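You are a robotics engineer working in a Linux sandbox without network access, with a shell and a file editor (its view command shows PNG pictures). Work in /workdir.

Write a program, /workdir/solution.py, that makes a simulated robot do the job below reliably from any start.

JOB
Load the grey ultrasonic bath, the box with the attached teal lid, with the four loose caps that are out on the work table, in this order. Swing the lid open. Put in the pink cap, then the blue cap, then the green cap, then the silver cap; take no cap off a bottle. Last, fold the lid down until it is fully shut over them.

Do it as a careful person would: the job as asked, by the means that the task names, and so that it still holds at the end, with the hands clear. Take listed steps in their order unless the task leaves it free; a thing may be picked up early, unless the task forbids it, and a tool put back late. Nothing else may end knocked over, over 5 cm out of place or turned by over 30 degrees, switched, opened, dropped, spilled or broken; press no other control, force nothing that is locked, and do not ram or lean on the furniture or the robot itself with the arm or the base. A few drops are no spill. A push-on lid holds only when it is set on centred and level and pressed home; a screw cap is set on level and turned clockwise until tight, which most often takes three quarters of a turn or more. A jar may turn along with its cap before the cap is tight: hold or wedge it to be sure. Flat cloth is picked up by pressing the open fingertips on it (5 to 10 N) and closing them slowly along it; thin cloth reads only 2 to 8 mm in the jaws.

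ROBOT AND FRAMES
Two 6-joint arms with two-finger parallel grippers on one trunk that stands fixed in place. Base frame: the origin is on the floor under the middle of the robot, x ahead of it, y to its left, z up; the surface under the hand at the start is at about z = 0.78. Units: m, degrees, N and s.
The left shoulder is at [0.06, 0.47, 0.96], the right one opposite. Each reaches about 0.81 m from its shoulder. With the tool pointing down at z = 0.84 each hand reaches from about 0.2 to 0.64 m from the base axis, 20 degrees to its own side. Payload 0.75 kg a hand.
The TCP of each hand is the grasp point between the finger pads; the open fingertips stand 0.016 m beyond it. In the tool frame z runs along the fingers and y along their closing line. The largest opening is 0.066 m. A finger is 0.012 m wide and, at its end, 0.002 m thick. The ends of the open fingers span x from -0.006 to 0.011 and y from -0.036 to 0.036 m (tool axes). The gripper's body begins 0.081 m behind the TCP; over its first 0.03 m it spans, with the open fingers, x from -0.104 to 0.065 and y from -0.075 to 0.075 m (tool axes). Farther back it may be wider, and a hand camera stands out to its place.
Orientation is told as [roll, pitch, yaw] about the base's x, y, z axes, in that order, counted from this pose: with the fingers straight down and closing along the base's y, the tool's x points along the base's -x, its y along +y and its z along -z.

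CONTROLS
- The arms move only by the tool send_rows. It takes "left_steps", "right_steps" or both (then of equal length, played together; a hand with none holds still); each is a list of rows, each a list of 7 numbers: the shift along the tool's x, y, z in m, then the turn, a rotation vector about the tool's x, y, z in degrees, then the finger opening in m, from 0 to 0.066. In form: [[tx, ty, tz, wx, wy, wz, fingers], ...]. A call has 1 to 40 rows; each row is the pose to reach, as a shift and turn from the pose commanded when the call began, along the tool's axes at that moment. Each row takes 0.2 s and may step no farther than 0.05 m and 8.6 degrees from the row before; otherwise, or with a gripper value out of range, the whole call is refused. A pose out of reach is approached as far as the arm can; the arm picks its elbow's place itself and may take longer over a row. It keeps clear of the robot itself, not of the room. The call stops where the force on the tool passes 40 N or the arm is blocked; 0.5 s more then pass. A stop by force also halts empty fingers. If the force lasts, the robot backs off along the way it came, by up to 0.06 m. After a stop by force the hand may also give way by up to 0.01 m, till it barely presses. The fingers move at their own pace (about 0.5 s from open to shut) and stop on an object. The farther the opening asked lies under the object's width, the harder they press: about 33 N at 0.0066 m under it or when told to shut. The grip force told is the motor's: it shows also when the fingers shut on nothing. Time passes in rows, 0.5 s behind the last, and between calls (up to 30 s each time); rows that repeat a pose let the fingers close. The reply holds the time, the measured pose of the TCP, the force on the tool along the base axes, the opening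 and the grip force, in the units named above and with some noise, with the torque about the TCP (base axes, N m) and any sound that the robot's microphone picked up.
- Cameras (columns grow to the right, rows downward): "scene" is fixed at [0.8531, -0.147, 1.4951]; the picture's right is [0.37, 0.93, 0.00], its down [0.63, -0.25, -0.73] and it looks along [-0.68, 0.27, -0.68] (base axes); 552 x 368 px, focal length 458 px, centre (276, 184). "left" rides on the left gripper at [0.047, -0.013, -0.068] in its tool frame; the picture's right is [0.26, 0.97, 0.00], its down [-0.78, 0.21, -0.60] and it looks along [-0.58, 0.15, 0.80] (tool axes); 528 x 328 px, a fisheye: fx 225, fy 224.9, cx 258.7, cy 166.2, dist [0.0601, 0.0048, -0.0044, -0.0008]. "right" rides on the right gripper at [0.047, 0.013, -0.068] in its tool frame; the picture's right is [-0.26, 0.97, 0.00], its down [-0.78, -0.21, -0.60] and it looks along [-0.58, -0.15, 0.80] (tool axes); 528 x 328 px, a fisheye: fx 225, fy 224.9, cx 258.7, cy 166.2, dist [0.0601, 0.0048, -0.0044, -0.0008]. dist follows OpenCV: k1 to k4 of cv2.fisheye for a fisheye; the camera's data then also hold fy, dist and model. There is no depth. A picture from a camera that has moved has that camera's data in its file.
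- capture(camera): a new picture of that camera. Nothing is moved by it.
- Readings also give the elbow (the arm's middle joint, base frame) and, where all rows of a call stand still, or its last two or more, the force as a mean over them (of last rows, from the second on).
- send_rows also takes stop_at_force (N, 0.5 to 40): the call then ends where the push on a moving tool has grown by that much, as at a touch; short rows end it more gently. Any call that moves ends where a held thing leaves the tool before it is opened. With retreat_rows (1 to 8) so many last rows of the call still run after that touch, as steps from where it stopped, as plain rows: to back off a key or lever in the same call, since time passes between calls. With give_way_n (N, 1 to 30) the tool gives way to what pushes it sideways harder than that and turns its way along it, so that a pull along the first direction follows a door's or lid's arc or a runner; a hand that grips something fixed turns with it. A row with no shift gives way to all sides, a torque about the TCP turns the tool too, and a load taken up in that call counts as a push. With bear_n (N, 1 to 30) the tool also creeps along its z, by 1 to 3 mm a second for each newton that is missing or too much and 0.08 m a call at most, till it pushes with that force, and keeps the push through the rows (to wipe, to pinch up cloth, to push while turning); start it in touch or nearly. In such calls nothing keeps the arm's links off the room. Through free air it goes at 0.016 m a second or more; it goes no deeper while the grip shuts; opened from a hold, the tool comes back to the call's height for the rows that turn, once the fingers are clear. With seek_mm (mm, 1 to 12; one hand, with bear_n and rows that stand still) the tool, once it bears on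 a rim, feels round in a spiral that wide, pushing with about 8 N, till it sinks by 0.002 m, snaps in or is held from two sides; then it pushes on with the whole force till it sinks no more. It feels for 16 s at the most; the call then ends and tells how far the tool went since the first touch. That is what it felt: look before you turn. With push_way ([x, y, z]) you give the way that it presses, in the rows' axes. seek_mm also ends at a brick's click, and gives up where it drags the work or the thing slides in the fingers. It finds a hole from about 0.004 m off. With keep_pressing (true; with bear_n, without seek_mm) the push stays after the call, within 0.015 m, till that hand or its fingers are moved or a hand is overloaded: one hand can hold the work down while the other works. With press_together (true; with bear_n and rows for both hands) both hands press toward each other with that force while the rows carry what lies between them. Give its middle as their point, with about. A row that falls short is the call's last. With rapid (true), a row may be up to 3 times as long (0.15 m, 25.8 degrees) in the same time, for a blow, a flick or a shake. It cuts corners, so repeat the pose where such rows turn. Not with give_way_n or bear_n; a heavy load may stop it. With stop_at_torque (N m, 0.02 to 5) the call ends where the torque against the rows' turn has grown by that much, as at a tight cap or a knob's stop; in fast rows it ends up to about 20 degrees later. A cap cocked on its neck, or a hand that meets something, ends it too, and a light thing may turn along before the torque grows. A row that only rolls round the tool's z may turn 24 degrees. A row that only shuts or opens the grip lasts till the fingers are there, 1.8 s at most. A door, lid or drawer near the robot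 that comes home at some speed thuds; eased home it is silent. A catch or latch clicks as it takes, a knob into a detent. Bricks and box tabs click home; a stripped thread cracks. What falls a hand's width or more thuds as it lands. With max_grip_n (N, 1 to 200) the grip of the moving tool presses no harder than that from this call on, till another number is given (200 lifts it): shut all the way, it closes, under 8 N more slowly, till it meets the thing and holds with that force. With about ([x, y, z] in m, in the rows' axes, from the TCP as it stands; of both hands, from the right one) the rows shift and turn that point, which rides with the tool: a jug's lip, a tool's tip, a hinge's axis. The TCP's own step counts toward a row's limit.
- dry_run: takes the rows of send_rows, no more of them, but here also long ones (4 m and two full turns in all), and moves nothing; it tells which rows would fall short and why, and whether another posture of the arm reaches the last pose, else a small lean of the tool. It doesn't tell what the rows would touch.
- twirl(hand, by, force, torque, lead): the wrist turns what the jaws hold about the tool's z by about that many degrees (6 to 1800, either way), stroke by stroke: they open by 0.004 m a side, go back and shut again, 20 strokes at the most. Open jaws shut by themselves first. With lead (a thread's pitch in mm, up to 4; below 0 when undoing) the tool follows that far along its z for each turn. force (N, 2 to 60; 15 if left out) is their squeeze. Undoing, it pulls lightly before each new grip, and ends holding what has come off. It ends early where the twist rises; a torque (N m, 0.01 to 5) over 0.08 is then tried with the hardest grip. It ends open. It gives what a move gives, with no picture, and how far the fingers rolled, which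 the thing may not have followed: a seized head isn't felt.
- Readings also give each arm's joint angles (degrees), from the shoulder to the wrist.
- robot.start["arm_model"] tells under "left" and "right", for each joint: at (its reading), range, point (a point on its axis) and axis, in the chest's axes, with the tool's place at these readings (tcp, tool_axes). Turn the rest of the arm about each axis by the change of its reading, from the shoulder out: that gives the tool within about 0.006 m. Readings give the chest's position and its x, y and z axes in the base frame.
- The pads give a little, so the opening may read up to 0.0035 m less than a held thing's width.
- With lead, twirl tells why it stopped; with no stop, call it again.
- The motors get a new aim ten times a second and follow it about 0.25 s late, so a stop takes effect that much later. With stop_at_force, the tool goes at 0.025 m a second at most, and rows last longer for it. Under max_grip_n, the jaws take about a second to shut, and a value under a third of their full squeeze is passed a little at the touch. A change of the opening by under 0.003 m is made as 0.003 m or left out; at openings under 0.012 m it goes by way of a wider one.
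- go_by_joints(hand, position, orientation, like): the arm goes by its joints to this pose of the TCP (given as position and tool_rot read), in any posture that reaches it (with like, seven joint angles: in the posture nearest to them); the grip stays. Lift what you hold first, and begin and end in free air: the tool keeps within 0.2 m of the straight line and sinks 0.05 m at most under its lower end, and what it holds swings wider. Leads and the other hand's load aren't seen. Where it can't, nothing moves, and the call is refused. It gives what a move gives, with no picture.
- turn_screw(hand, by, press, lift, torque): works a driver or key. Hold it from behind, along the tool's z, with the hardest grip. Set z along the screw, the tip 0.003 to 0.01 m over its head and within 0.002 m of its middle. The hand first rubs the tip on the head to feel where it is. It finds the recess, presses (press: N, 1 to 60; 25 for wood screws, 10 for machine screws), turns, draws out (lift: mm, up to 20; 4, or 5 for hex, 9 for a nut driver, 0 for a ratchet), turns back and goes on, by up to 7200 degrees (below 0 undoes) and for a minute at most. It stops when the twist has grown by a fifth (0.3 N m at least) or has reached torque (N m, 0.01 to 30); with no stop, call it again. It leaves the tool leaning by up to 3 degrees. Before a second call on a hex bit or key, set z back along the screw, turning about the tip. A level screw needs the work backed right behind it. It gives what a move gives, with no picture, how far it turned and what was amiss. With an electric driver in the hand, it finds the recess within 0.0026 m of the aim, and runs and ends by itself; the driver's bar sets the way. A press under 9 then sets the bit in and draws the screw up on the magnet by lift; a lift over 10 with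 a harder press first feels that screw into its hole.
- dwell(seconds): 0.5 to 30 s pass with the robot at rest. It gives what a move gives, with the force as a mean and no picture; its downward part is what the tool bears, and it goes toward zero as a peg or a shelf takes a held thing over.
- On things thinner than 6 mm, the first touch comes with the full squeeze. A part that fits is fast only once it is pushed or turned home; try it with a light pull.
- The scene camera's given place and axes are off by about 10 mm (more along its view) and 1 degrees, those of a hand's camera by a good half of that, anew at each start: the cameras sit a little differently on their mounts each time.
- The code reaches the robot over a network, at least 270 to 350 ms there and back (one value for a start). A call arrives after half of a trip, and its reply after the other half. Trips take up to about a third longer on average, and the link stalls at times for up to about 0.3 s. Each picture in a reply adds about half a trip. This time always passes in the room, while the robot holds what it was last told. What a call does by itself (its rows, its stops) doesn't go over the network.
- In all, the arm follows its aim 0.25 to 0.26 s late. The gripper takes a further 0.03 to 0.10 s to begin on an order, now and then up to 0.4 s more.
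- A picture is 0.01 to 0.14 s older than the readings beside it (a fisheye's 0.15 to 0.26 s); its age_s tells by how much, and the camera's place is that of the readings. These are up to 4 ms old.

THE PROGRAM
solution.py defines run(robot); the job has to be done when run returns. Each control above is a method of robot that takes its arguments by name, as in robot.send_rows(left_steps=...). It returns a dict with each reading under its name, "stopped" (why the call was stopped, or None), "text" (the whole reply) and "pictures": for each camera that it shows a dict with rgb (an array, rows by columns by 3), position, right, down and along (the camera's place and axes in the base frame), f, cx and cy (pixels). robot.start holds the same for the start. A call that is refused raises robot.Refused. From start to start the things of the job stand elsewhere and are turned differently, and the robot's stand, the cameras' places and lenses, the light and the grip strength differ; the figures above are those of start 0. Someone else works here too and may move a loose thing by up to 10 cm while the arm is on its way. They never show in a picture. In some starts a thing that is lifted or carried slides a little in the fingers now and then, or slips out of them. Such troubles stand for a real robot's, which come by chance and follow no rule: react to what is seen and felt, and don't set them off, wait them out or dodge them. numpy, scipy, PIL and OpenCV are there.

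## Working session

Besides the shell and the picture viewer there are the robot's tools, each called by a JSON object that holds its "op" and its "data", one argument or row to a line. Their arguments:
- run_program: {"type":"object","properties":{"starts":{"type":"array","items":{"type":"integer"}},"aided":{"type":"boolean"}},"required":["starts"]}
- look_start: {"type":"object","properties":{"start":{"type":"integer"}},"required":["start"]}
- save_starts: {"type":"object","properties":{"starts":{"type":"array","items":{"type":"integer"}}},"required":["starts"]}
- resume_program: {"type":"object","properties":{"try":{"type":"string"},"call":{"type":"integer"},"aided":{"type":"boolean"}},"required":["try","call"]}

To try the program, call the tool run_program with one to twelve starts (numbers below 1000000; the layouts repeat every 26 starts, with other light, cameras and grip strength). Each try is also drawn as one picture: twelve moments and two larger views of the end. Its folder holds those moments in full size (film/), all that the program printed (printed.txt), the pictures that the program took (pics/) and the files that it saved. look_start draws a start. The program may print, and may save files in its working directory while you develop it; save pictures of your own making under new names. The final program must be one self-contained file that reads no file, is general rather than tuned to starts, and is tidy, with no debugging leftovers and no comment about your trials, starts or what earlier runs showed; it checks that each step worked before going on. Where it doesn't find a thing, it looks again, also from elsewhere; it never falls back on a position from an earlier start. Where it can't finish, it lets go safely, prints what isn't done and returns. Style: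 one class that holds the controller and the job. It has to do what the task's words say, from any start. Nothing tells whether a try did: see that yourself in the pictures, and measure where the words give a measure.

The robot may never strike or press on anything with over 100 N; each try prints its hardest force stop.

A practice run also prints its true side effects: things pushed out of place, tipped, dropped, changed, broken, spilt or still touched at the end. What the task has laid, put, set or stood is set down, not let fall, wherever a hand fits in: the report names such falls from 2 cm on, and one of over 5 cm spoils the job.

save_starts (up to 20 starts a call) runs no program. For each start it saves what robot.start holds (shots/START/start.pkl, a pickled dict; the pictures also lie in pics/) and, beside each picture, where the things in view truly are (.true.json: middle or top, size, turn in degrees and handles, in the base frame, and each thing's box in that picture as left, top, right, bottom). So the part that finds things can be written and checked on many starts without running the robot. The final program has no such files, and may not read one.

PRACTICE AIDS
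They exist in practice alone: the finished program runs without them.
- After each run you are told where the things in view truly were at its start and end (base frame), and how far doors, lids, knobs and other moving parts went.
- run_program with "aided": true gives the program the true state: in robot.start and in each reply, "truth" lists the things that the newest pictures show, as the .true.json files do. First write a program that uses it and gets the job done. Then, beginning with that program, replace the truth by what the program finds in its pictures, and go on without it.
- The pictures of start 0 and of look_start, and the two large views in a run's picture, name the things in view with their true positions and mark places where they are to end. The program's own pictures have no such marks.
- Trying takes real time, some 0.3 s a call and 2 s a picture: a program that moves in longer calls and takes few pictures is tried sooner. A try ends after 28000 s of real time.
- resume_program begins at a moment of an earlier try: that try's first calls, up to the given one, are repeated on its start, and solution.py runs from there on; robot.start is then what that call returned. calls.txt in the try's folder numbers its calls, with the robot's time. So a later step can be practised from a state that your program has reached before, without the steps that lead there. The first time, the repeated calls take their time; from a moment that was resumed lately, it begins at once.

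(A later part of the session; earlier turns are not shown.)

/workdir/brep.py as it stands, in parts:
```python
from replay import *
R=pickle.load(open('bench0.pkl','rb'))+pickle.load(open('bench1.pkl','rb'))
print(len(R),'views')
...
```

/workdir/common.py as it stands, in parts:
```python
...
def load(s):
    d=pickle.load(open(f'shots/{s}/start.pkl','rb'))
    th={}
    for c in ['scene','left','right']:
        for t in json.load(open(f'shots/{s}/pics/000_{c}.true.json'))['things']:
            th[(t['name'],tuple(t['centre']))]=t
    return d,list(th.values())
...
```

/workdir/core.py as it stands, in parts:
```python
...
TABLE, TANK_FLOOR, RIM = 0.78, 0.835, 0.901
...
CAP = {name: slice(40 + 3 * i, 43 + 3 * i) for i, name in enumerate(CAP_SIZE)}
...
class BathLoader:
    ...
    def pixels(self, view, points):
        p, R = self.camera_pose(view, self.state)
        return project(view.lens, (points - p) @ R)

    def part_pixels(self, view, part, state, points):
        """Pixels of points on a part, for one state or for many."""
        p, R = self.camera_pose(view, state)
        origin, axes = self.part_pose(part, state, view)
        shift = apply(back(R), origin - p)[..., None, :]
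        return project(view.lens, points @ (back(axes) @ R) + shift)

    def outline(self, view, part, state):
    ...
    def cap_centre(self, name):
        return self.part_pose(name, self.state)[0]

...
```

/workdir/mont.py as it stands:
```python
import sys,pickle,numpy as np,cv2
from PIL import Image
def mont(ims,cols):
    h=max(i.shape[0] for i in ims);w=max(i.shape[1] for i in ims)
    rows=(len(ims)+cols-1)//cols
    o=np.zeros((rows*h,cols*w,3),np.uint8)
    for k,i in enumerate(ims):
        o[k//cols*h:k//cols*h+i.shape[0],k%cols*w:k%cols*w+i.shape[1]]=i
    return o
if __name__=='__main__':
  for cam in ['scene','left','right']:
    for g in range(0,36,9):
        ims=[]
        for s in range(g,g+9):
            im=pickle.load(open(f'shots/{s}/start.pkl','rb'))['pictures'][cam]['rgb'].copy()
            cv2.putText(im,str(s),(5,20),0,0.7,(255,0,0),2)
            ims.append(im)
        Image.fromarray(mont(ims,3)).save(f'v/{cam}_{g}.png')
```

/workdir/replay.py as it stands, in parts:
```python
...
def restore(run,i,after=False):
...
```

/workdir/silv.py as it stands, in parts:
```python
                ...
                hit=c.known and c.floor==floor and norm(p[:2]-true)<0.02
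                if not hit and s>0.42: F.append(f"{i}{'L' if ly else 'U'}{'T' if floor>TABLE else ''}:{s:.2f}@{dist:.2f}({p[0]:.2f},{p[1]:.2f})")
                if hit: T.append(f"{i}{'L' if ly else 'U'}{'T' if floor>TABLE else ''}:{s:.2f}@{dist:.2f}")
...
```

```bash
cat /tmp/bash_jobs.1000/afc42f732d7b/stdout; tail -5 /tmp/bash_jobs.1000/afc42f732d7b/stderr
```

```text
338 views
===== a
 true U  n=49 [0.44 0.44 0.55 0.65 0.85]  margin over other pose [-0.17 -0.13 -0.08  0.01  0.12]
 true UT n=12 [0.46 0.61 0.62 0.66 0.74]  margin over other pose [-0.17 -0.05  0.05  0.09  0.12]
 true L  n=11 [0.5  0.53 0.55 0.58 0.59]  margin over other pose [0.04 0.05 0.07 0.08 0.17]
 true LT n=1 [0.49 0.49 0.49 0.49 0.49]  margin over other pose [0.05 0.05 0.05 0.05 0.05]
 false U - 0.60(9/36@0.54) 0.59(16/29@0.45) 0.59(23/37@0.56) 0.59(14/29@0.54) 0.58(9/17@0.67) p90 0.45
 false U T 0.56(1040/21@0.22) 0.54(5/34@0.23) 0.53(29/84@0.21) 0.52(10/34@0.22) 0.52(5/33@0.22) p90 0.4
 false L - 0.71(20/38@0.22) 0.71(17/37@0.35) 0.69(26/80@0.32) 0.69(20/39@0.32) 0.68(8/14@0.58) p90 0.6
 false L T 0.72(1040/21@0.22) 0.70(5/33@0.22) 0.67(1040/22@0.22) 0.64(10/39@0.21) 0.62(3/38@0.22) p90 0.56
===== h
 true U  n=49 [0.38 0.41 0.51 0.63 0.89]  margin over other pose [-0.14 -0.03  0.01  0.05  0.14]
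 true UT n=12 [0.43 0.6  0.63 0.67 0.75]  margin over other pose [-0.21 -0.07  0.05  0.12  0.17]
 true L  n=11 [0.48 0.5  0.5  0.57 0.6 ]  margin over other pose [0.1  0.11 0.11 0.15 0.17]
 true LT n=1 [0.39 0.39 0.39 0.39 0.39]  margin over other pose [-0. -0. -0. -0. -0.]
 false U - 0.64(23/37@0.57) 0.63(9/17@0.68) 0.57(5033/30@0.28) 0.57(9/9@0.62) 0.57(8/5@0.60) p90 0.44
 false U T 0.42(8/18@0.29) 0.35(26/62@0.19) 0.35(5/34@0.23) 0.35(13/38@0.19) 0.34(10/23@0.23) p90 0.3
 false L - 0.75(26/81@0.55) 0.74(20/39@0.30) 0.72(14/30@0.46) 0.71(20/38@0.22) 0.71(20/36@0.37) p90 0.58
 false L T 0.64(77777/32@0.21) 0.61(1/21@0.22) 0.60(25/29@0.22) 0.59(8/21@0.22) 0.54(4/26@0.23) p90 0.5
===== hg
 true U  n=49 [0.36 0.41 0.48 0.59 0.89]  margin over other pose [-0.03  0.01  0.03  0.09  0.18]
 true UT n=12 [0.43 0.59 0.61 0.66 0.73]  margin over other pose [-0.1  -0.01  0.07  0.2   0.24]
 true L  n=11 [0.47 0.49 0.52 0.57 0.6 ]  margin over other pose [0.14 0.16 0.17 0.19 0.28]
 true LT n=1 [0.36 0.36 0.36 0.36 0.36]  margin over other pose [-0.05 -0.05 -0.05 -0.05 -0.05]
 false U - 0.56(5033/30@0.28) 0.49(20/39@0.31) 0.46(20/21@0.32) 0.45(8/5@0.61) 0.44(9/9@0.62) p90 0.35
 false U T 0.36(8/38@0.22) 0.36(8/18@0.29) 0.35(8/26@0.22) 0.34(2/32@0.23) 0.34(22/17@0.25) p90 0.26
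 false L - 0.66(12/14@0.49) 0.63(14/30@0.46) 0.61(6/18@0.63) 0.61(26/81@0.55) 0.61(3/8@0.55) p90 0.47
 false L T 0.52(8/21@0.22) 0.49(8/18@0.30) 0.44(77777/32@0.21) 0.43(77777/24@0.20) 0.43(10/39@0.21) p90 0.34
===== HG
 true U  n=49 [0.33 0.36 0.44 0.59 0.87]  margin over other pose [-0.12  0.02  0.03  0.07  0.17]
 true UT n=12 [0.38 0.53 0.55 0.6  0.71]  margin over other pose [-0.11 -0.03  0.04  0.15  0.18]
 true L  n=11 [0.41 0.42 0.44 0.52 0.56]  margin over other pose [0.14 0.15 0.17 0.2  0.27]
 true LT n=1 [0.39 0.39 0.39 0.39 0.39]  margin over other pose [0.09 0.09 0.09 0.09 0.09]
 false U - 0.52(19/39@0.35) 0.50(23/37@0.57) 0.47(9/36@0.55) 0.47(9/17@0.68) 0.45(26/80@0.58) p90 0.35
 false U T 0.31(8/18@0.29) 0.29(26/62@0.19) 0.29(29/84@0.21) 0.29(11/20@0.21) 0.29(22/30@0.22) p90 0.22
 false L - 0.71(14/29@0.57) 0.66(20/39@0.30) 0.65(26/81@0.55) 0.64(20/38@0.22) 0.58(26/42@0.37) p90 0.49
 false L T 0.58(77777/32@0.21) 0.49(25/29@0.22) 0.48(8/21@0.22) 0.45(26/80@0.30) 0.44(10/40@0.35) p90 0.38
===== hgo
 true U  n=49 [0.37 0.43 0.47 0.62 0.89]  margin over other pose [-0.03  0.01  0.03  0.08  0.18]
 true UT n=12 [0.38 0.5  0.62 0.64 0.75]  margin over other pose [-0.01 -0.    0.02  0.17  0.23]
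 true L  n=11 [0.43 0.44 0.52 0.56 0.58]  margin over other pose [0.16 0.19 0.23 0.23 0.33]
 true LT n=1 [0.39 0.39 0.39 0.39 0.39]  margin over other pose [-0.02 -0.02 -0.02 -0.02 -0.02]
 false U - 0.51(5033/30@0.28) 0.49(5/23@0.17) 0.45(77777/26@0.17) 0.40(10/23@0.38) 0.40(6/24@0.12) p90 0.32
 false U T 0.37(2/32@0.23) 0.35(8/38@0.22) 0.32(8/26@0.22) 0.31(25/33@0.24) 0.30(10/40@0.30) p90 0.23
 false L - 0.55(4/22@0.32) 0.54(20/39@0.30) 0.53(10/27@0.28) 0.52(14/30@0.29) 0.52(1040/35@0.32) p90 0.45
 false L T 0.48(8/21@0.22) 0.47(9/33@0.22) 0.46(13/38@0.19) 0.44(10/34@0.23) 0.42(26/80@0.30) p90 0.35

real	16m40.858s
user	27m32.419s
sys	1m5.580s
```

```bash
cd /workdir && cat > bfalse.py <<'E'
from replay import *
R=pickle.load(open('bench0.pkl','rb'))+pickle.load(open('bench1.pkl','rb'));n=sys.argv[1];rows=[]
for ly in(False,True):
    for fl in(TABLE,TANK_FLOOR):
        F=sorted([(r[n]['false',ly,fl],r['run'],r['i']) for r in R if ('false',ly,fl) in r[n] and r[n]['false',ly,fl][2]<float(sys.argv[2])],key=lambda x:-x[0][0])[:12];ims=[]
        for (s,p,d),run,i in F:
            L,v=restore(run,i,True);L.caps['silver']=NS(known=True,lying=ly,floor=fl);L.state[CAP['silver']]=p
            c=L.cap_centre('silver');px=L.pixels(v,c);h=int(225*0.05/d)
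            im=cv2.resize(cv2.getRectSubPix(v.lens['rgb'],(2*h,2*h),tuple(float(x) for x in px)),(160,160),interpolation=cv2.INTER_CUBIC)
            for q in L.part_pixels(v,'silver',L.state,L.outline(v,'silver',L.state)[0]): cv2.circle(im,tuple(int(x) for x in (q-px)*80/h+80),0,(255,0,0),-1)
            cv2.putText(im,f"{run.split('start')[1]}/{i} {s:.2f}@{d:.2f}",(2,11),0,.42,(0,0,255),1);cv2.putText(im,f"{p[0]:.2f},{p[1]:.2f}",(2,155),0,.42,(0,0,255),1);ims.append(im)
        rows.append(np.hstack(ims))
cv2.imwrite('v/a.png',np.vstack(rows)[...,::-1])
E
python3 bfalse.py hg 0.33
```

```text
(no output)
```

View /workdir/v/a.png

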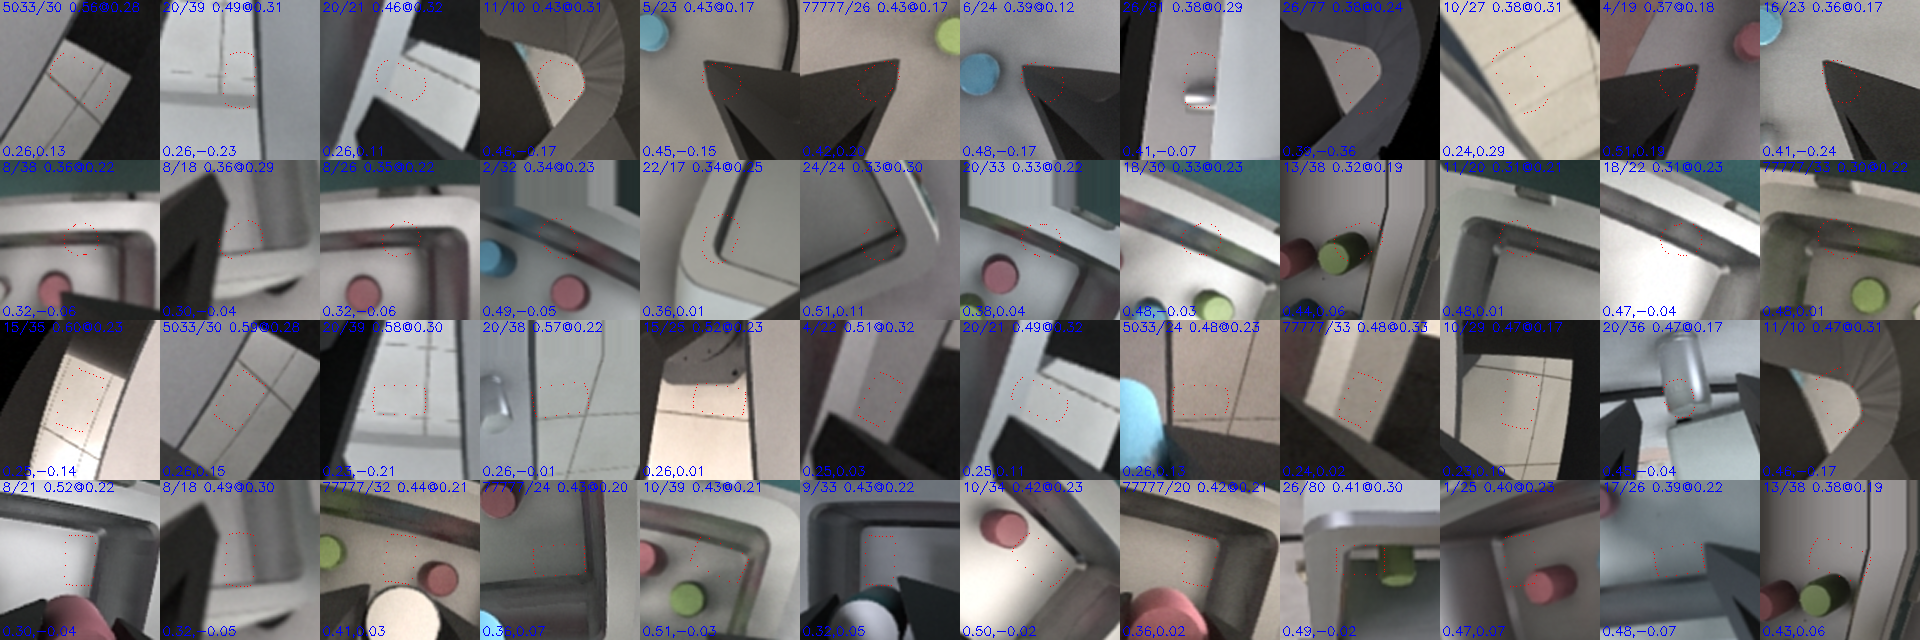

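```bash
cd /workdir && ls && wc -l core.py && cat solution.py && sed -n 1,420p core.py
```

```text
__pycache__
anom.sh
bench.py
bench0.pkl
bench1.pkl
bfalse.py
brep.py
common.py
core.py
crop.py
dev.py
devwrap.py
ed.py
edge.py
errmodel.py
etest.py
faultlock
faults.txt
fingers.py
fitpose.py
kin.py
lagfit.py
lagv.py
lasttank.py
mis.py
misfit.py
mkset.py
mont.py
old
ov.py
pics
poses.pkl
ptest.py
ptest2.py
ptest3.py
rep.py
replay.py
runs
sheet.py
shots
show.py
silst.py
silv.py
silverset.pkl
smoke.py
solution.py
start0
tr.sh
v
variants.py
vis.py
vtest.py
w0.txt
w1.txt
wide.py
1444 core.py
import sys
sys.path.insert(0, '/workdir')
from devwrap import run
"""Load the four loose caps into the ultrasonic bath, then shut its lid.

The joint readings and the camera mounts are several millimetres and degrees off, so a Kalman
filter estimates these errors together with the places of the bath, its lid and the caps, from
outlines in the pictures. Every move is searched against a model of the hand and of the things
round it, and is sent with the friction of the joints made up for.
Lengths are in metres and angles in radians.
"""
from types import SimpleNamespace

import cv2
import numpy as np
from scipy.ndimage import distance_transform_edt, map_coordinates
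from scipy.spatial.transform import Rotation

DEG = np.pi / 180
X, Y, Z = 0, 1, 2
SQUARE = np.array([[1, 1, 0], [1, -1, 0], [-1, 1, 0], [-1, -1, 0]])

# The robot.
HANDS = ("left", "right")
SIDE = {"left": 1, "right": -1}
OTHER = {"left": "right", "right": "left"}
SHOULDER = {hand: np.array([0.06, 0.47 * SIDE[hand], 0.96]) for hand in HANDS}
PARKING = {hand: np.array([0.28, 0.42 * SIDE[hand], 1.1]) for hand in HANDS}
UPPER_ARM, CRANK, FOREARM, WRIST = np.hypot(0.3, 0.06), np.arctan2(0.06, 0.3), 0.3, 0.1997
LOWEST = np.array([-100, -60, 28, -145, 14, -158]) * DEG
HIGHEST = np.array([100, 65, 140, 145, 108, 158]) * DEG
# A joint's reading less its command, turning up and turning down; and per metre of the arm's stretch.
LAG = np.array([[-0.14, -0.5, -0.1, -0.25, -0.2, -0.27], [0.17, 0.0, 0.75, 0.3, 0.25, 0.27]]) * DEG
LAG_BY_STRETCH = np.array([[0, 1.5, 0, 0, 0, 0], [0, 5.15, 0, 0, 0, 0]]) * DEG
# The shift and the swing of a row at full pace.
ROW = (0.036, 7.5 * DEG)
DOWN = np.diag([-1.0, 1.0, -1.0])
WIDE_OPEN = 0.066
PAD_X = 0.004
# Sections of a finger: z, lowest and highest x, inner and outer y beyond half the opening.
FINGER = np.array([[-0.073, -0.020, 0.020, 0.006, 0.026],
                   [-0.048, -0.028, 0.028, 0.006, 0.026],
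                   [-0.033, -0.018, 0.023, 0.004, 0.022],
                   [-0.012, -0.0105, 0.0165, 0.002, 0.0138],
                   [0.016, -0.001, 0.009, 0.0, 0.001]])
# Boxes round the fingertips, the fingers and the body of a hand: centre and half size.
HAND_BOXES = (((0, 0, -0.002), (0.017, 0.022, 0.018)), ((0, 0, -0.045), (0.028, 0.036, 0.03)),
              ((-0.022, 0, -0.16), (0.092, 0.078, 0.09)))
# The outline of a fingertip as the hand's camera sees it.
FINGERTIP = np.array([[0.01459, 0.01377, -0.012], [0.00923, 0.00023, 0.016],
                      [-0.00092, 0.0, 0.016], [-0.01046, 0.00251, -0.012]])

# The work. The bath's frame has x along the hinge and y toward it; the lid's lies in the hinge.
TABLE, TANK_FLOOR, RIM = 0.78, 0.835, 0.901
WORK_AREA = np.array([[0.23, -0.42], [0.67, 0.42]])
GRID_STEP = 0.003
TABLE_GRID = np.stack(np.meshgrid(*(np.arange(*ends, GRID_STEP) for ends in WORK_AREA.T),
                                  [TABLE + 0.005]), -1)[:, :, 0]
BODY_HALF = np.array([0.088, 0.056])
TANK_HALF, TANK_CORNER = np.array([0.074, 0.042]), 0.012
HINGE = np.array([0.0, 0.060, RIM])
LID_CENTRE, LID_HALF = np.array([0.0, -0.0615, 0.0015]), np.array([0.088, 0.056, 0.0015])
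BAR, BAR_HALF, BAR_RADIUS = np.array([0.0, -0.080, 0.029]), 0.028, 0.004
CAP_SIZE = {"pink": (0.0105, 0.0135), "blue": (0.0105, 0.0135),
            "green": (0.0105, 0.0135), "silver": (0.0085, 0.014)}

# The angles to which the lid is led, and those by which it is judged.
LID_OPEN, LID_HOME = 97 * DEG, -3 * DEG
LID_OPEN_ENOUGH, LID_STAYS, LID_SHUT = 88 * DEG, 68 * DEG, 3 * DEG
LID_GAP, LID_FORCE, CAP_FORCE = 0.024, 8, 14
LID_GRIP, CAP_GRIP = np.array([PAD_X, 0, 0.004]), np.array([PAD_X, 0, 0.008])
# Where the lid can be pinched: the place, how far along the hinge from it, and the tool's rolls.
LID_HOLDS = {"bar": (BAR, 0.012, (-80 * DEG, 50 * DEG)),
             "edge": (np.array([0, -0.107, 0.0015]), 0.078, (-98 * DEG, -82 * DEG))}
HANDOVER_ANGLES, HANDOVER_COST, RELAY_COST = (30 * DEG, 45 * DEG), 7, 10
# A move that costs this much breaks a joint's limit or touches something.
UNSAFE = 100

# The filter's state.
BATH, LID, BATH_AND_LID = slice(0, 3), 3, slice(0, 4)
OFFSETS = {"left": slice(4, 10), "right": slice(10, 16)}
MOUNT = {"left": slice(16, 22), "right": slice(22, 28), "scene": slice(28, 34)}
PLAY = slice(34, 40)
CAP = {name: slice(40 + 3 * i, 43 + 3 * i) for i, name in enumerate(CAP_SIZE)}
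BATH_DOUBT = np.array([0.08, 0.08, 2.0])
OFFSET_DOUBT = np.array([1.3, 1.3, 1.3, 2.3, 2.3, 2.3]) * DEG
PLAY_DOUBT = np.array([0.08, 0.08, 0.1, 0.25, 0.25, 0.25]) * DEG
HAND_MOUNT_DOUBT = np.repeat([0.0055, 0.5 * DEG], 3)
SCENE_MOUNT_DOUBT = np.repeat([0.010, 1.0 * DEG], 3)
CAP_DOUBT = np.array([0.02, 0.02, 0.3])
LID_MOVED_DOUBT = np.array([0.006, 0.006, 2 * DEG, 60 * DEG])
BATH_MOVED_DOUBT = np.array([0.06, 0.06, 20 * DEG, 3 * DEG])


# ---------------------------------------------------------------------------- geometry

def norm(v):
    return np.linalg.norm(v, axis=-1)


def unit(v):
    return v / (norm(v)[..., None] + 1e-12)


def dot(a, b):
    return (a * b).sum(-1)


def vector(*parts):
    return np.stack(np.broadcast_arrays(*parts), -1)


def apply(R, v):
    return (R @ np.asarray(v)[..., None])[..., 0]


def back(R):
    return np.swapaxes(R, -1, -2)


def turn(axis, angle):
    """Rotation matrices about one of the axes."""
    i, j = (axis + 1) % 3, (axis + 2) % 3
    R = np.zeros(np.shape(angle) + (3, 3))
    R[..., axis, axis] = 1
    R[..., i, i] = R[..., j, j] = np.cos(angle)
    R[..., j, i] = np.sin(angle)
    R[..., i, j] = -np.sin(angle)
    return R


def aimed(heading, lean, side):
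    """Tool orientation: down, turned to a heading, leant about its closing line and across it."""
    return turn(Z, heading) @ turn(X, side) @ turn(Y, lean) @ DOWN


def forward(hand, q):
    """Position and orientation of the tool, and the elbow's place, at these joint angles."""
    swivel = turn(Z, q[..., 0])
    elbow = SHOULDER[hand] + UPPER_ARM * (swivel @ turn(Y, q[..., 1] + CRANK))[..., Z]
    forearm = swivel @ turn(Y, q[..., 1] + q[..., 2])
    R = forearm @ turn(Z, q[..., 3]) @ turn(Y, q[..., 4]) @ turn(Z, q[..., 5])
    return elbow + FOREARM * forearm[..., Z] + WRIST * R[..., Z], R, elbow


def inverse(hand, p, R):
    """Joint angles for a pose of the tool; out of reach, the elbow's falls below its range."""
    w = p - WRIST * R[..., Z] - SHOULDER[hand]
    swivel = np.arctan2(w[..., Y], w[..., X])
    c = (dot(w, w) - UPPER_ARM ** 2 - FOREARM ** 2) / (2 * UPPER_ARM * FOREARM)
    bend = np.arccos(np.clip(c, -1, 1)) - np.maximum(c - 1, 0)
    lift = (np.arctan2(norm(w[..., :2]), w[..., Z])
            - np.arctan2(FOREARM * np.sin(bend), UPPER_ARM + FOREARM * np.cos(bend)))
    M = back(turn(Z, swivel) @ turn(Y, lift + bend)) @ R
    return vector(swivel, lift - CRANK, bend + CRANK, np.arctan2(M[..., 1, 2], M[..., 0, 2]),
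                  np.arccos(np.clip(M[..., 2, 2], -1, 1)), np.arctan2(M[..., 2, 1], -M[..., 2, 0]))


def step_sizes(hand, path, shift, swing):
    """The steps of a joint path, in units of this shift or this swing."""
    p, R, _ = forward(hand, path)
    swings = np.maximum(Rotation.from_matrix(back(R[:-1]) @ R[1:]).magnitude(),
                        np.abs(np.diff(path, axis=0)).max(1))
    return np.maximum(norm(np.diff(p, axis=0)) / shift, swings / swing)


def subdivide(hand, path, shift, swing):
    """The joint path in steps that shift and swing the tool by no more than about this much."""
    counts = step_sizes(hand, path, shift, swing).astype(int) + 1
    return np.vstack([path[:1]] + [np.linspace(a, b, n + 1)[1:]
                                   for a, b, n in zip(path, path[1:], counts)])


def resample(path, times, count):
    """The path, whose points are passed at these times, at so many even times."""
    return vector(*(np.interp(np.linspace(times[0], times[-1], count), times, joint) for joint in path.T))


def paced(hand, path, pace):
    """The joint path in even steps, which are shorter where the arm is nearly straight."""
    path = subdivide(hand, path, 0.01, 2 * DEG)
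    speeds = pace * np.interp(path[1:, 2], [30 * DEG, 60 * DEG], [0.4, 1])
    rows = np.r_[0, np.cumsum(step_sizes(hand, path, *ROW) / speeds + 1e-9)]
    return resample(path, rows, int(rows[-1]) + 2)


def joint_lags(hand, q):
    """How far friction and weight keep each joint from its command, turning up and turning down."""
    p, R, _ = forward(hand, q)
    return LAG + LAG_BY_STRETCH * norm((p - WRIST / 2 * R[:, Z] - SHOULDER[hand])[:2])


def hand_spheres(hand, gap):
    """Centres in the tool's frame and radii of spheres that cover the hand and its wrist."""
    z = np.linspace(FINGER[0, 0], FINGER[-1, 0], 11)
    low, high, inner, outer = (np.interp(z, FINGER[:, 0], column) for column in FINGER.T[1:])
    edges = [(low, inner), (high, inner), (low, outer), (high, outer), ((low + high) / 2, outer)]
    fingers = [vector(x, sign * (y + gap / 2), z, 0.0) for x, y in edges for sign in (1, -1)]
    rail = [(x, y, -0.087, 0.016) for x in (-0.008, 0.008) for y in np.linspace(-0.064, 0.064, 7)]
    housing = [(x, y, z, 0.02) for x, z in ((-0.1, -0.11), (-0.08, -0.122)) for y in (-0.01, 0.01)]
    rest = [(-0.05, 0, -0.12, 0.02), (-0.015, 0, -0.11, 0.033), (0.028, 0, -0.095, 0.016),
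            (0.052, -0.015 * SIDE[hand], -0.082, 0.016),
            (0, 0, -0.14, 0.035), (0, 0, -0.17, 0.035), (0, 0, -0.2, 0.035)]
    spheres = np.vstack(fingers + rail + housing + rest)
    return spheres[:, :3], spheres[:, 3]


def box_distance(points, centre, half):
    """Signed distance from a box; the points' coordinates come as a list of arrays."""
    beyond = [np.abs(p - float(c)) - float(h) for p, c, h in zip(points, centre, half)]
    outside = np.sqrt(sum(np.maximum(d, 0) ** 2 for d in beyond))
    return outside + np.minimum(np.maximum.reduce(beyond), 0)


def lid_pose(state):
    """The lid's frame for states that begin with the bath's x, y, heading and the lid's angle."""
    bath = turn(Z, state[..., 2])
    origin = vector(state[..., 0], state[..., 1], 0.0) + bath @ HINGE
    return origin, bath @ turn(X, -state[..., LID])


def lid_slant(state, eye):
    """How squarely the lid faces an eye: 1 from straight over it, 0 from its edge."""
    origin, axes = lid_pose(state)
    return np.abs(unit(eye - origin - axes @ LID_CENTRE) @ axes[:, Z])


def evolve(rng, cost, population, spread, rounds=8, brood=300, bounds=(-np.inf, np.inf)):
    """Random search: mutate the best of a population by ever less. Gives them and their costs."""
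    costs = cost(population)
    for k in range(rounds):
        best = np.argsort(costs)[:max(4, brood // 10)]
        parents = population[rng.choice(best, brood)]
        sizes = 0.04 ** (k / rounds) * rng.uniform(0.2, 1.0, (brood, 1))
        young = np.clip(parents + sizes * spread * rng.normal(size=parents.shape), *bounds)
        population, costs = np.vstack([population[best], young]), np.r_[costs[best], cost(young)]
    return population[costs.argmin()], costs.min()


# ---------------------------------------------------------------------------- pictures

def project(lens, Q):
    """Pixels of points given in the camera's frame."""
    focal = np.array([lens["f"], lens.get("fy", lens["f"])])
    centre = np.array([lens["cx"], lens["cy"]]) - 0.5
    if lens.get("model") != "fisheye":
        return centre + focal * Q[..., :2] / np.maximum(Q[..., 2:], 1e-3)
    angle = np.minimum(np.arctan2(norm(Q[..., :2]), Q[..., Z]), 1.6)
    bent = angle * np.polyval([*lens["dist"][::-1], 1], angle ** 2)
    return centre + focal * unit(Q[..., :2]) * bent[..., None]


def pick(image, pixels):
    """The image's values at the nearest pixels."""
    height, width = image.shape[:2]
    at = np.clip(pixels + 0.5, 0, [width - 1, height - 1]).astype(int)
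    return image[at[..., 1], at[..., 0]]


def log_colours(smooth):
    """Green over red, blue over green and brightness, as logarithms."""
    red, green, blue = np.moveaxis(np.log(smooth + 6), -1, 0)
    return vector(green - red, blue - green, green)


def valid_pixels(lens):
    """Where the picture shows the room: off its border, and inside a fisheye's circle."""
    height, width = lens["rgb"].shape[:2]
    valid = np.zeros((height, width), bool)
    valid[2:-2, 2:-2] = True
    if lens.get("model") == "fisheye":
        rows, columns = np.indices(valid.shape)
        valid &= np.hypot(columns - lens["cx"], rows - lens["cy"]) < 0.475 * width
    return valid


def small_blots(mask):
    """The parts of a mask that are small and compact."""
    _, labels, stats, _ = cv2.connectedComponentsWithStats(mask.astype(np.uint8))
    width, height, area = stats[:, 2:].T
    return ((np.maximum(width, height) < 70) & (area > 0.5 * width * height))[labels]


def classify(colours, valid):
    """For each part, an image: 1 where it has the part's colour, -1 where not, 0 if unsure.
    The silver cap is a mirror: it is as grey as the table, but for dark blots."""
    a, b, light = np.moveaxis(colours, -1, 0)
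    masks = {"lid": (a > 0.14) & (np.abs(b) < 0.35 * a) & (b < 0.08),
             "pink": (a < -0.2) & (b > -0.02 * a) & (b < -0.5 * a) & (light > -1.5),
             "blue": (a > 0.18) & (b > 0.2 * a) & (b < 0.8 * a) & (light > -1.2),
             "green": (b < -0.18) & (a > -0.15 * b) & (a < -0.9 * b) & (light > -1.2),
             "silver": np.where(light > -1.0, np.hypot(a, b) < 0.12, small_blots(light <= -1.0)),
             "fingers": light < -0.6}
    other = np.where(light > -0.7, -1, 0)
    square = np.ones((3, 3), np.uint8)
    return {part: np.where(cv2.morphologyEx(mask.astype(np.uint8), cv2.MORPH_OPEN, square), 1, other)
            * valid for part, mask in masks.items()}


def edge_directions(smooth):
    """Doubled-angle direction of the edge at each pixel, fading to nothing in the grain."""
    gx, gy = (cv2.Sobel(smooth, cv2.CV_32F, *order) / 8 for order in ((1, 0), (0, 1)))
    tensor = vector(dot(gx, gx) - dot(gy, gy), 2 * dot(gx, gy), dot(gx, gx) + dot(gy, gy))
    tensor = cv2.GaussianBlur(tensor, (0, 0), 0.7)
    grain = 3 * np.percentile(tensor[..., 2][smooth[..., 1] > 40], 30) + 2
    return tensor[..., :2] / (tensor[..., 2:] + grain)


def find_edges(view, part, pixels, normals, reach):
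    """How far along each normal the part's edge lies, and where one was found."""
    steps = np.arange(-reach - 0.75, reach + 0.8, 0.25)
    line = pixels[:, None] + steps[:, None] * normals[:, None]
    profile = vector(*(map_coordinates(plane, [line[..., 1], line[..., 0]], order=1, mode="nearest")
                       for plane in np.moveaxis(view.smooth, -1, 0)))
    contrast = norm(profile[:, 6:] - profile[:, :-6])
    steps, line = steps[3:-3], line[:, 3:-3]
    inside, outside = (pick(view.kinds[part], line + k * normals[:, None]) for k in (-2.5, 3))
    fits = (inside == 1) & ((outside != 0) if part == "silver" else (outside == -1))
    peak = (contrast * fits * np.exp(-0.5 * (steps / reach) ** 2)).argmax(1)[:, None]
    top = np.take_along_axis(contrast, peak, 1)
    weights = np.maximum(contrast - 0.7 * top, 0) * (np.abs(steps - steps[peak]) < 1.6) + 1e-9
    found = np.take_along_axis(fits, peak, 1) & (top > 3) & (np.abs(steps[peak]) < reach - 0.2)
    return weights @ steps / weights.sum(1), found[:, 0]


def lid_outline(eye):
    """Points on the lid's silhouette as seen from eye, and outward directions; in its frame."""
    eye = eye - LID_CENTRE
    points, outward = [], []
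    for axis, count in ((X, 14), (Y, 22)):
        for sign in (1, -1):
            edge = np.zeros((count, 3))
            edge[:, axis] = sign * LID_HALF[axis]
            edge[:, 1 - axis] = np.linspace(-1, 1, count) * (LID_HALF[1 - axis] - 0.005)
            edge[:, Z] = LID_HALF[Z] * np.sign(eye[Z]) * np.sign(LID_HALF[axis] - sign * eye[axis])
            across = unit(np.cross(np.eye(3)[1 - axis], edge - eye))
            points.append(edge + LID_CENTRE)
            outward.append(across * np.sign(dot(across, edge))[:, None])
    return np.vstack(points), np.vstack(outward)


def fingers_outline(eye, gap):
    """Points on the fingertips' silhouettes, and outward directions; in the tool's frame."""
    points, outward = [], []
    for sign in (1, -1):
        corners = (FINGERTIP + [0, gap / 2, 0]) * [1, sign, 1]
        for a, b, count in zip(corners, corners[1:], (12, 3, 12)):
            edge = np.linspace(a, b, count + 2)[1:-1]
            across = unit(np.cross(b - a, edge - eye))
            points.append(edge)
            outward.append(across * np.sign(dot(across, edge - corners.mean(0)))[:, None])
    return np.vstack(points), np.vstack(outward)


def cap_outline(eye, radius, half):
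    """Points on a cap's silhouette and, last, on the inner rim of the end that faces the eye, with
    outward directions; in its frame, z being its axis."""
    sight = unit(-eye)[..., None, :]
    facing = -np.sign(sight[..., Z])
    sideways = unit(np.cross([0.0, 0.0, 1.0], sight))
    arc = np.linspace(35, 145, 8) * DEG
    angles = np.r_[arc, -arc, np.repeat([0, np.pi], 4), np.zeros(8)] - facing * np.r_[np.zeros(24), arc]
    flattening = np.abs(sight[..., Z]) + 1e-6
    outward = unit((flattening * np.cos(angles))[..., None] * sideways
                   + np.sin(angles)[..., None] * np.cross(sight, sideways))
    ends = np.sign(outward[..., Z] - radius * sight[..., Z] / norm(eye)[..., None])
    ends[..., 16:24] = np.tile(np.linspace(-0.7, 0.7, 4), 2)
    ends[..., 24:] = facing
    return radius * unit(outward * [1, 1, 0]) + vector(0, 0, half * ends), outward


class BathLoader:
    """The estimate of the scene, the controller of both arms and the job."""

    def __init__(self, robot):
        self.robot = robot
        self.reading = robot.start
        self.rng = np.random.default_rng(0)
        doubts = np.r_[BATH_DOUBT, 0.3 * DEG, OFFSET_DOUBT, OFFSET_DOUBT, HAND_MOUNT_DOUBT,
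                       HAND_MOUNT_DOUBT, SCENE_MOUNT_DOUBT, PLAY_DOUBT, np.tile(CAP_DOUBT, 4)]
        self.state = np.zeros(len(doubts))
        self.state[:2] = WORK_AREA.mean(0)
        self.covariance = np.diag(doubts ** 2)
        self.bath_known = False
        self.caps = {name: SimpleNamespace(known=False, lying=False, floor=TABLE)
                     for name in CAP_SIZE}
        self.white = {}
        self.mounts = {}
        self.gap = {hand: WIDE_OPEN for hand in HANDS}
        self.command = {}
        self.extra_lag = {hand: np.zeros_like(LAG) for hand in HANDS}
        self.adrift = set(HANDS)
        self.stance = dict.fromkeys(HANDS)
        self.held = None
        self.seen = set()
        self.lid_gone = False
        self.touched = set()
        self.over_tank = set()
        self.failed_picks = []
        self.cord = np.zeros(TABLE_GRID.shape[:2], bool)
        self.cord_distance = np.ones(self.cord.shape)

    # ------------------------------------------------------------------------ seeing

    def tool_reading(self, hand):
        rotation = Rotation.from_euler("xyz", self.reading[f"{hand}_tool_rot"], degrees=True)
        return np.array(self.reading[f"{hand}_position"]), rotation.as_matrix() @ DOWN

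    def forget(self, where, doubt):
        """Make a part of the state this uncertain, and independent of the rest."""
        self.covariance[where, :] = self.covariance[:, where] = 0
        self.covariance[where, where] = np.diag(np.square(doubt))

    def prepare(self, camera, lens):
        """A picture with its camera's place (on the hand, for a hand's camera) and its colours."""
        p = np.array(lens["position"])
        R = Rotation.from_matrix(np.c_[lens["right"], lens["down"], lens["along"]]).as_matrix()
        view = SimpleNamespace(camera=camera, lens=lens, p=p, R=R, valid=valid_pixels(lens))
        if camera in HANDS:
            tool, axes = self.tool_reading(camera)
            view.p, view.R = axes.T @ (p - tool), axes.T @ R
            view.joints = inverse(camera, tool, axes)
            view.gap = self.reading[f"{camera}_finger_gap"]
```

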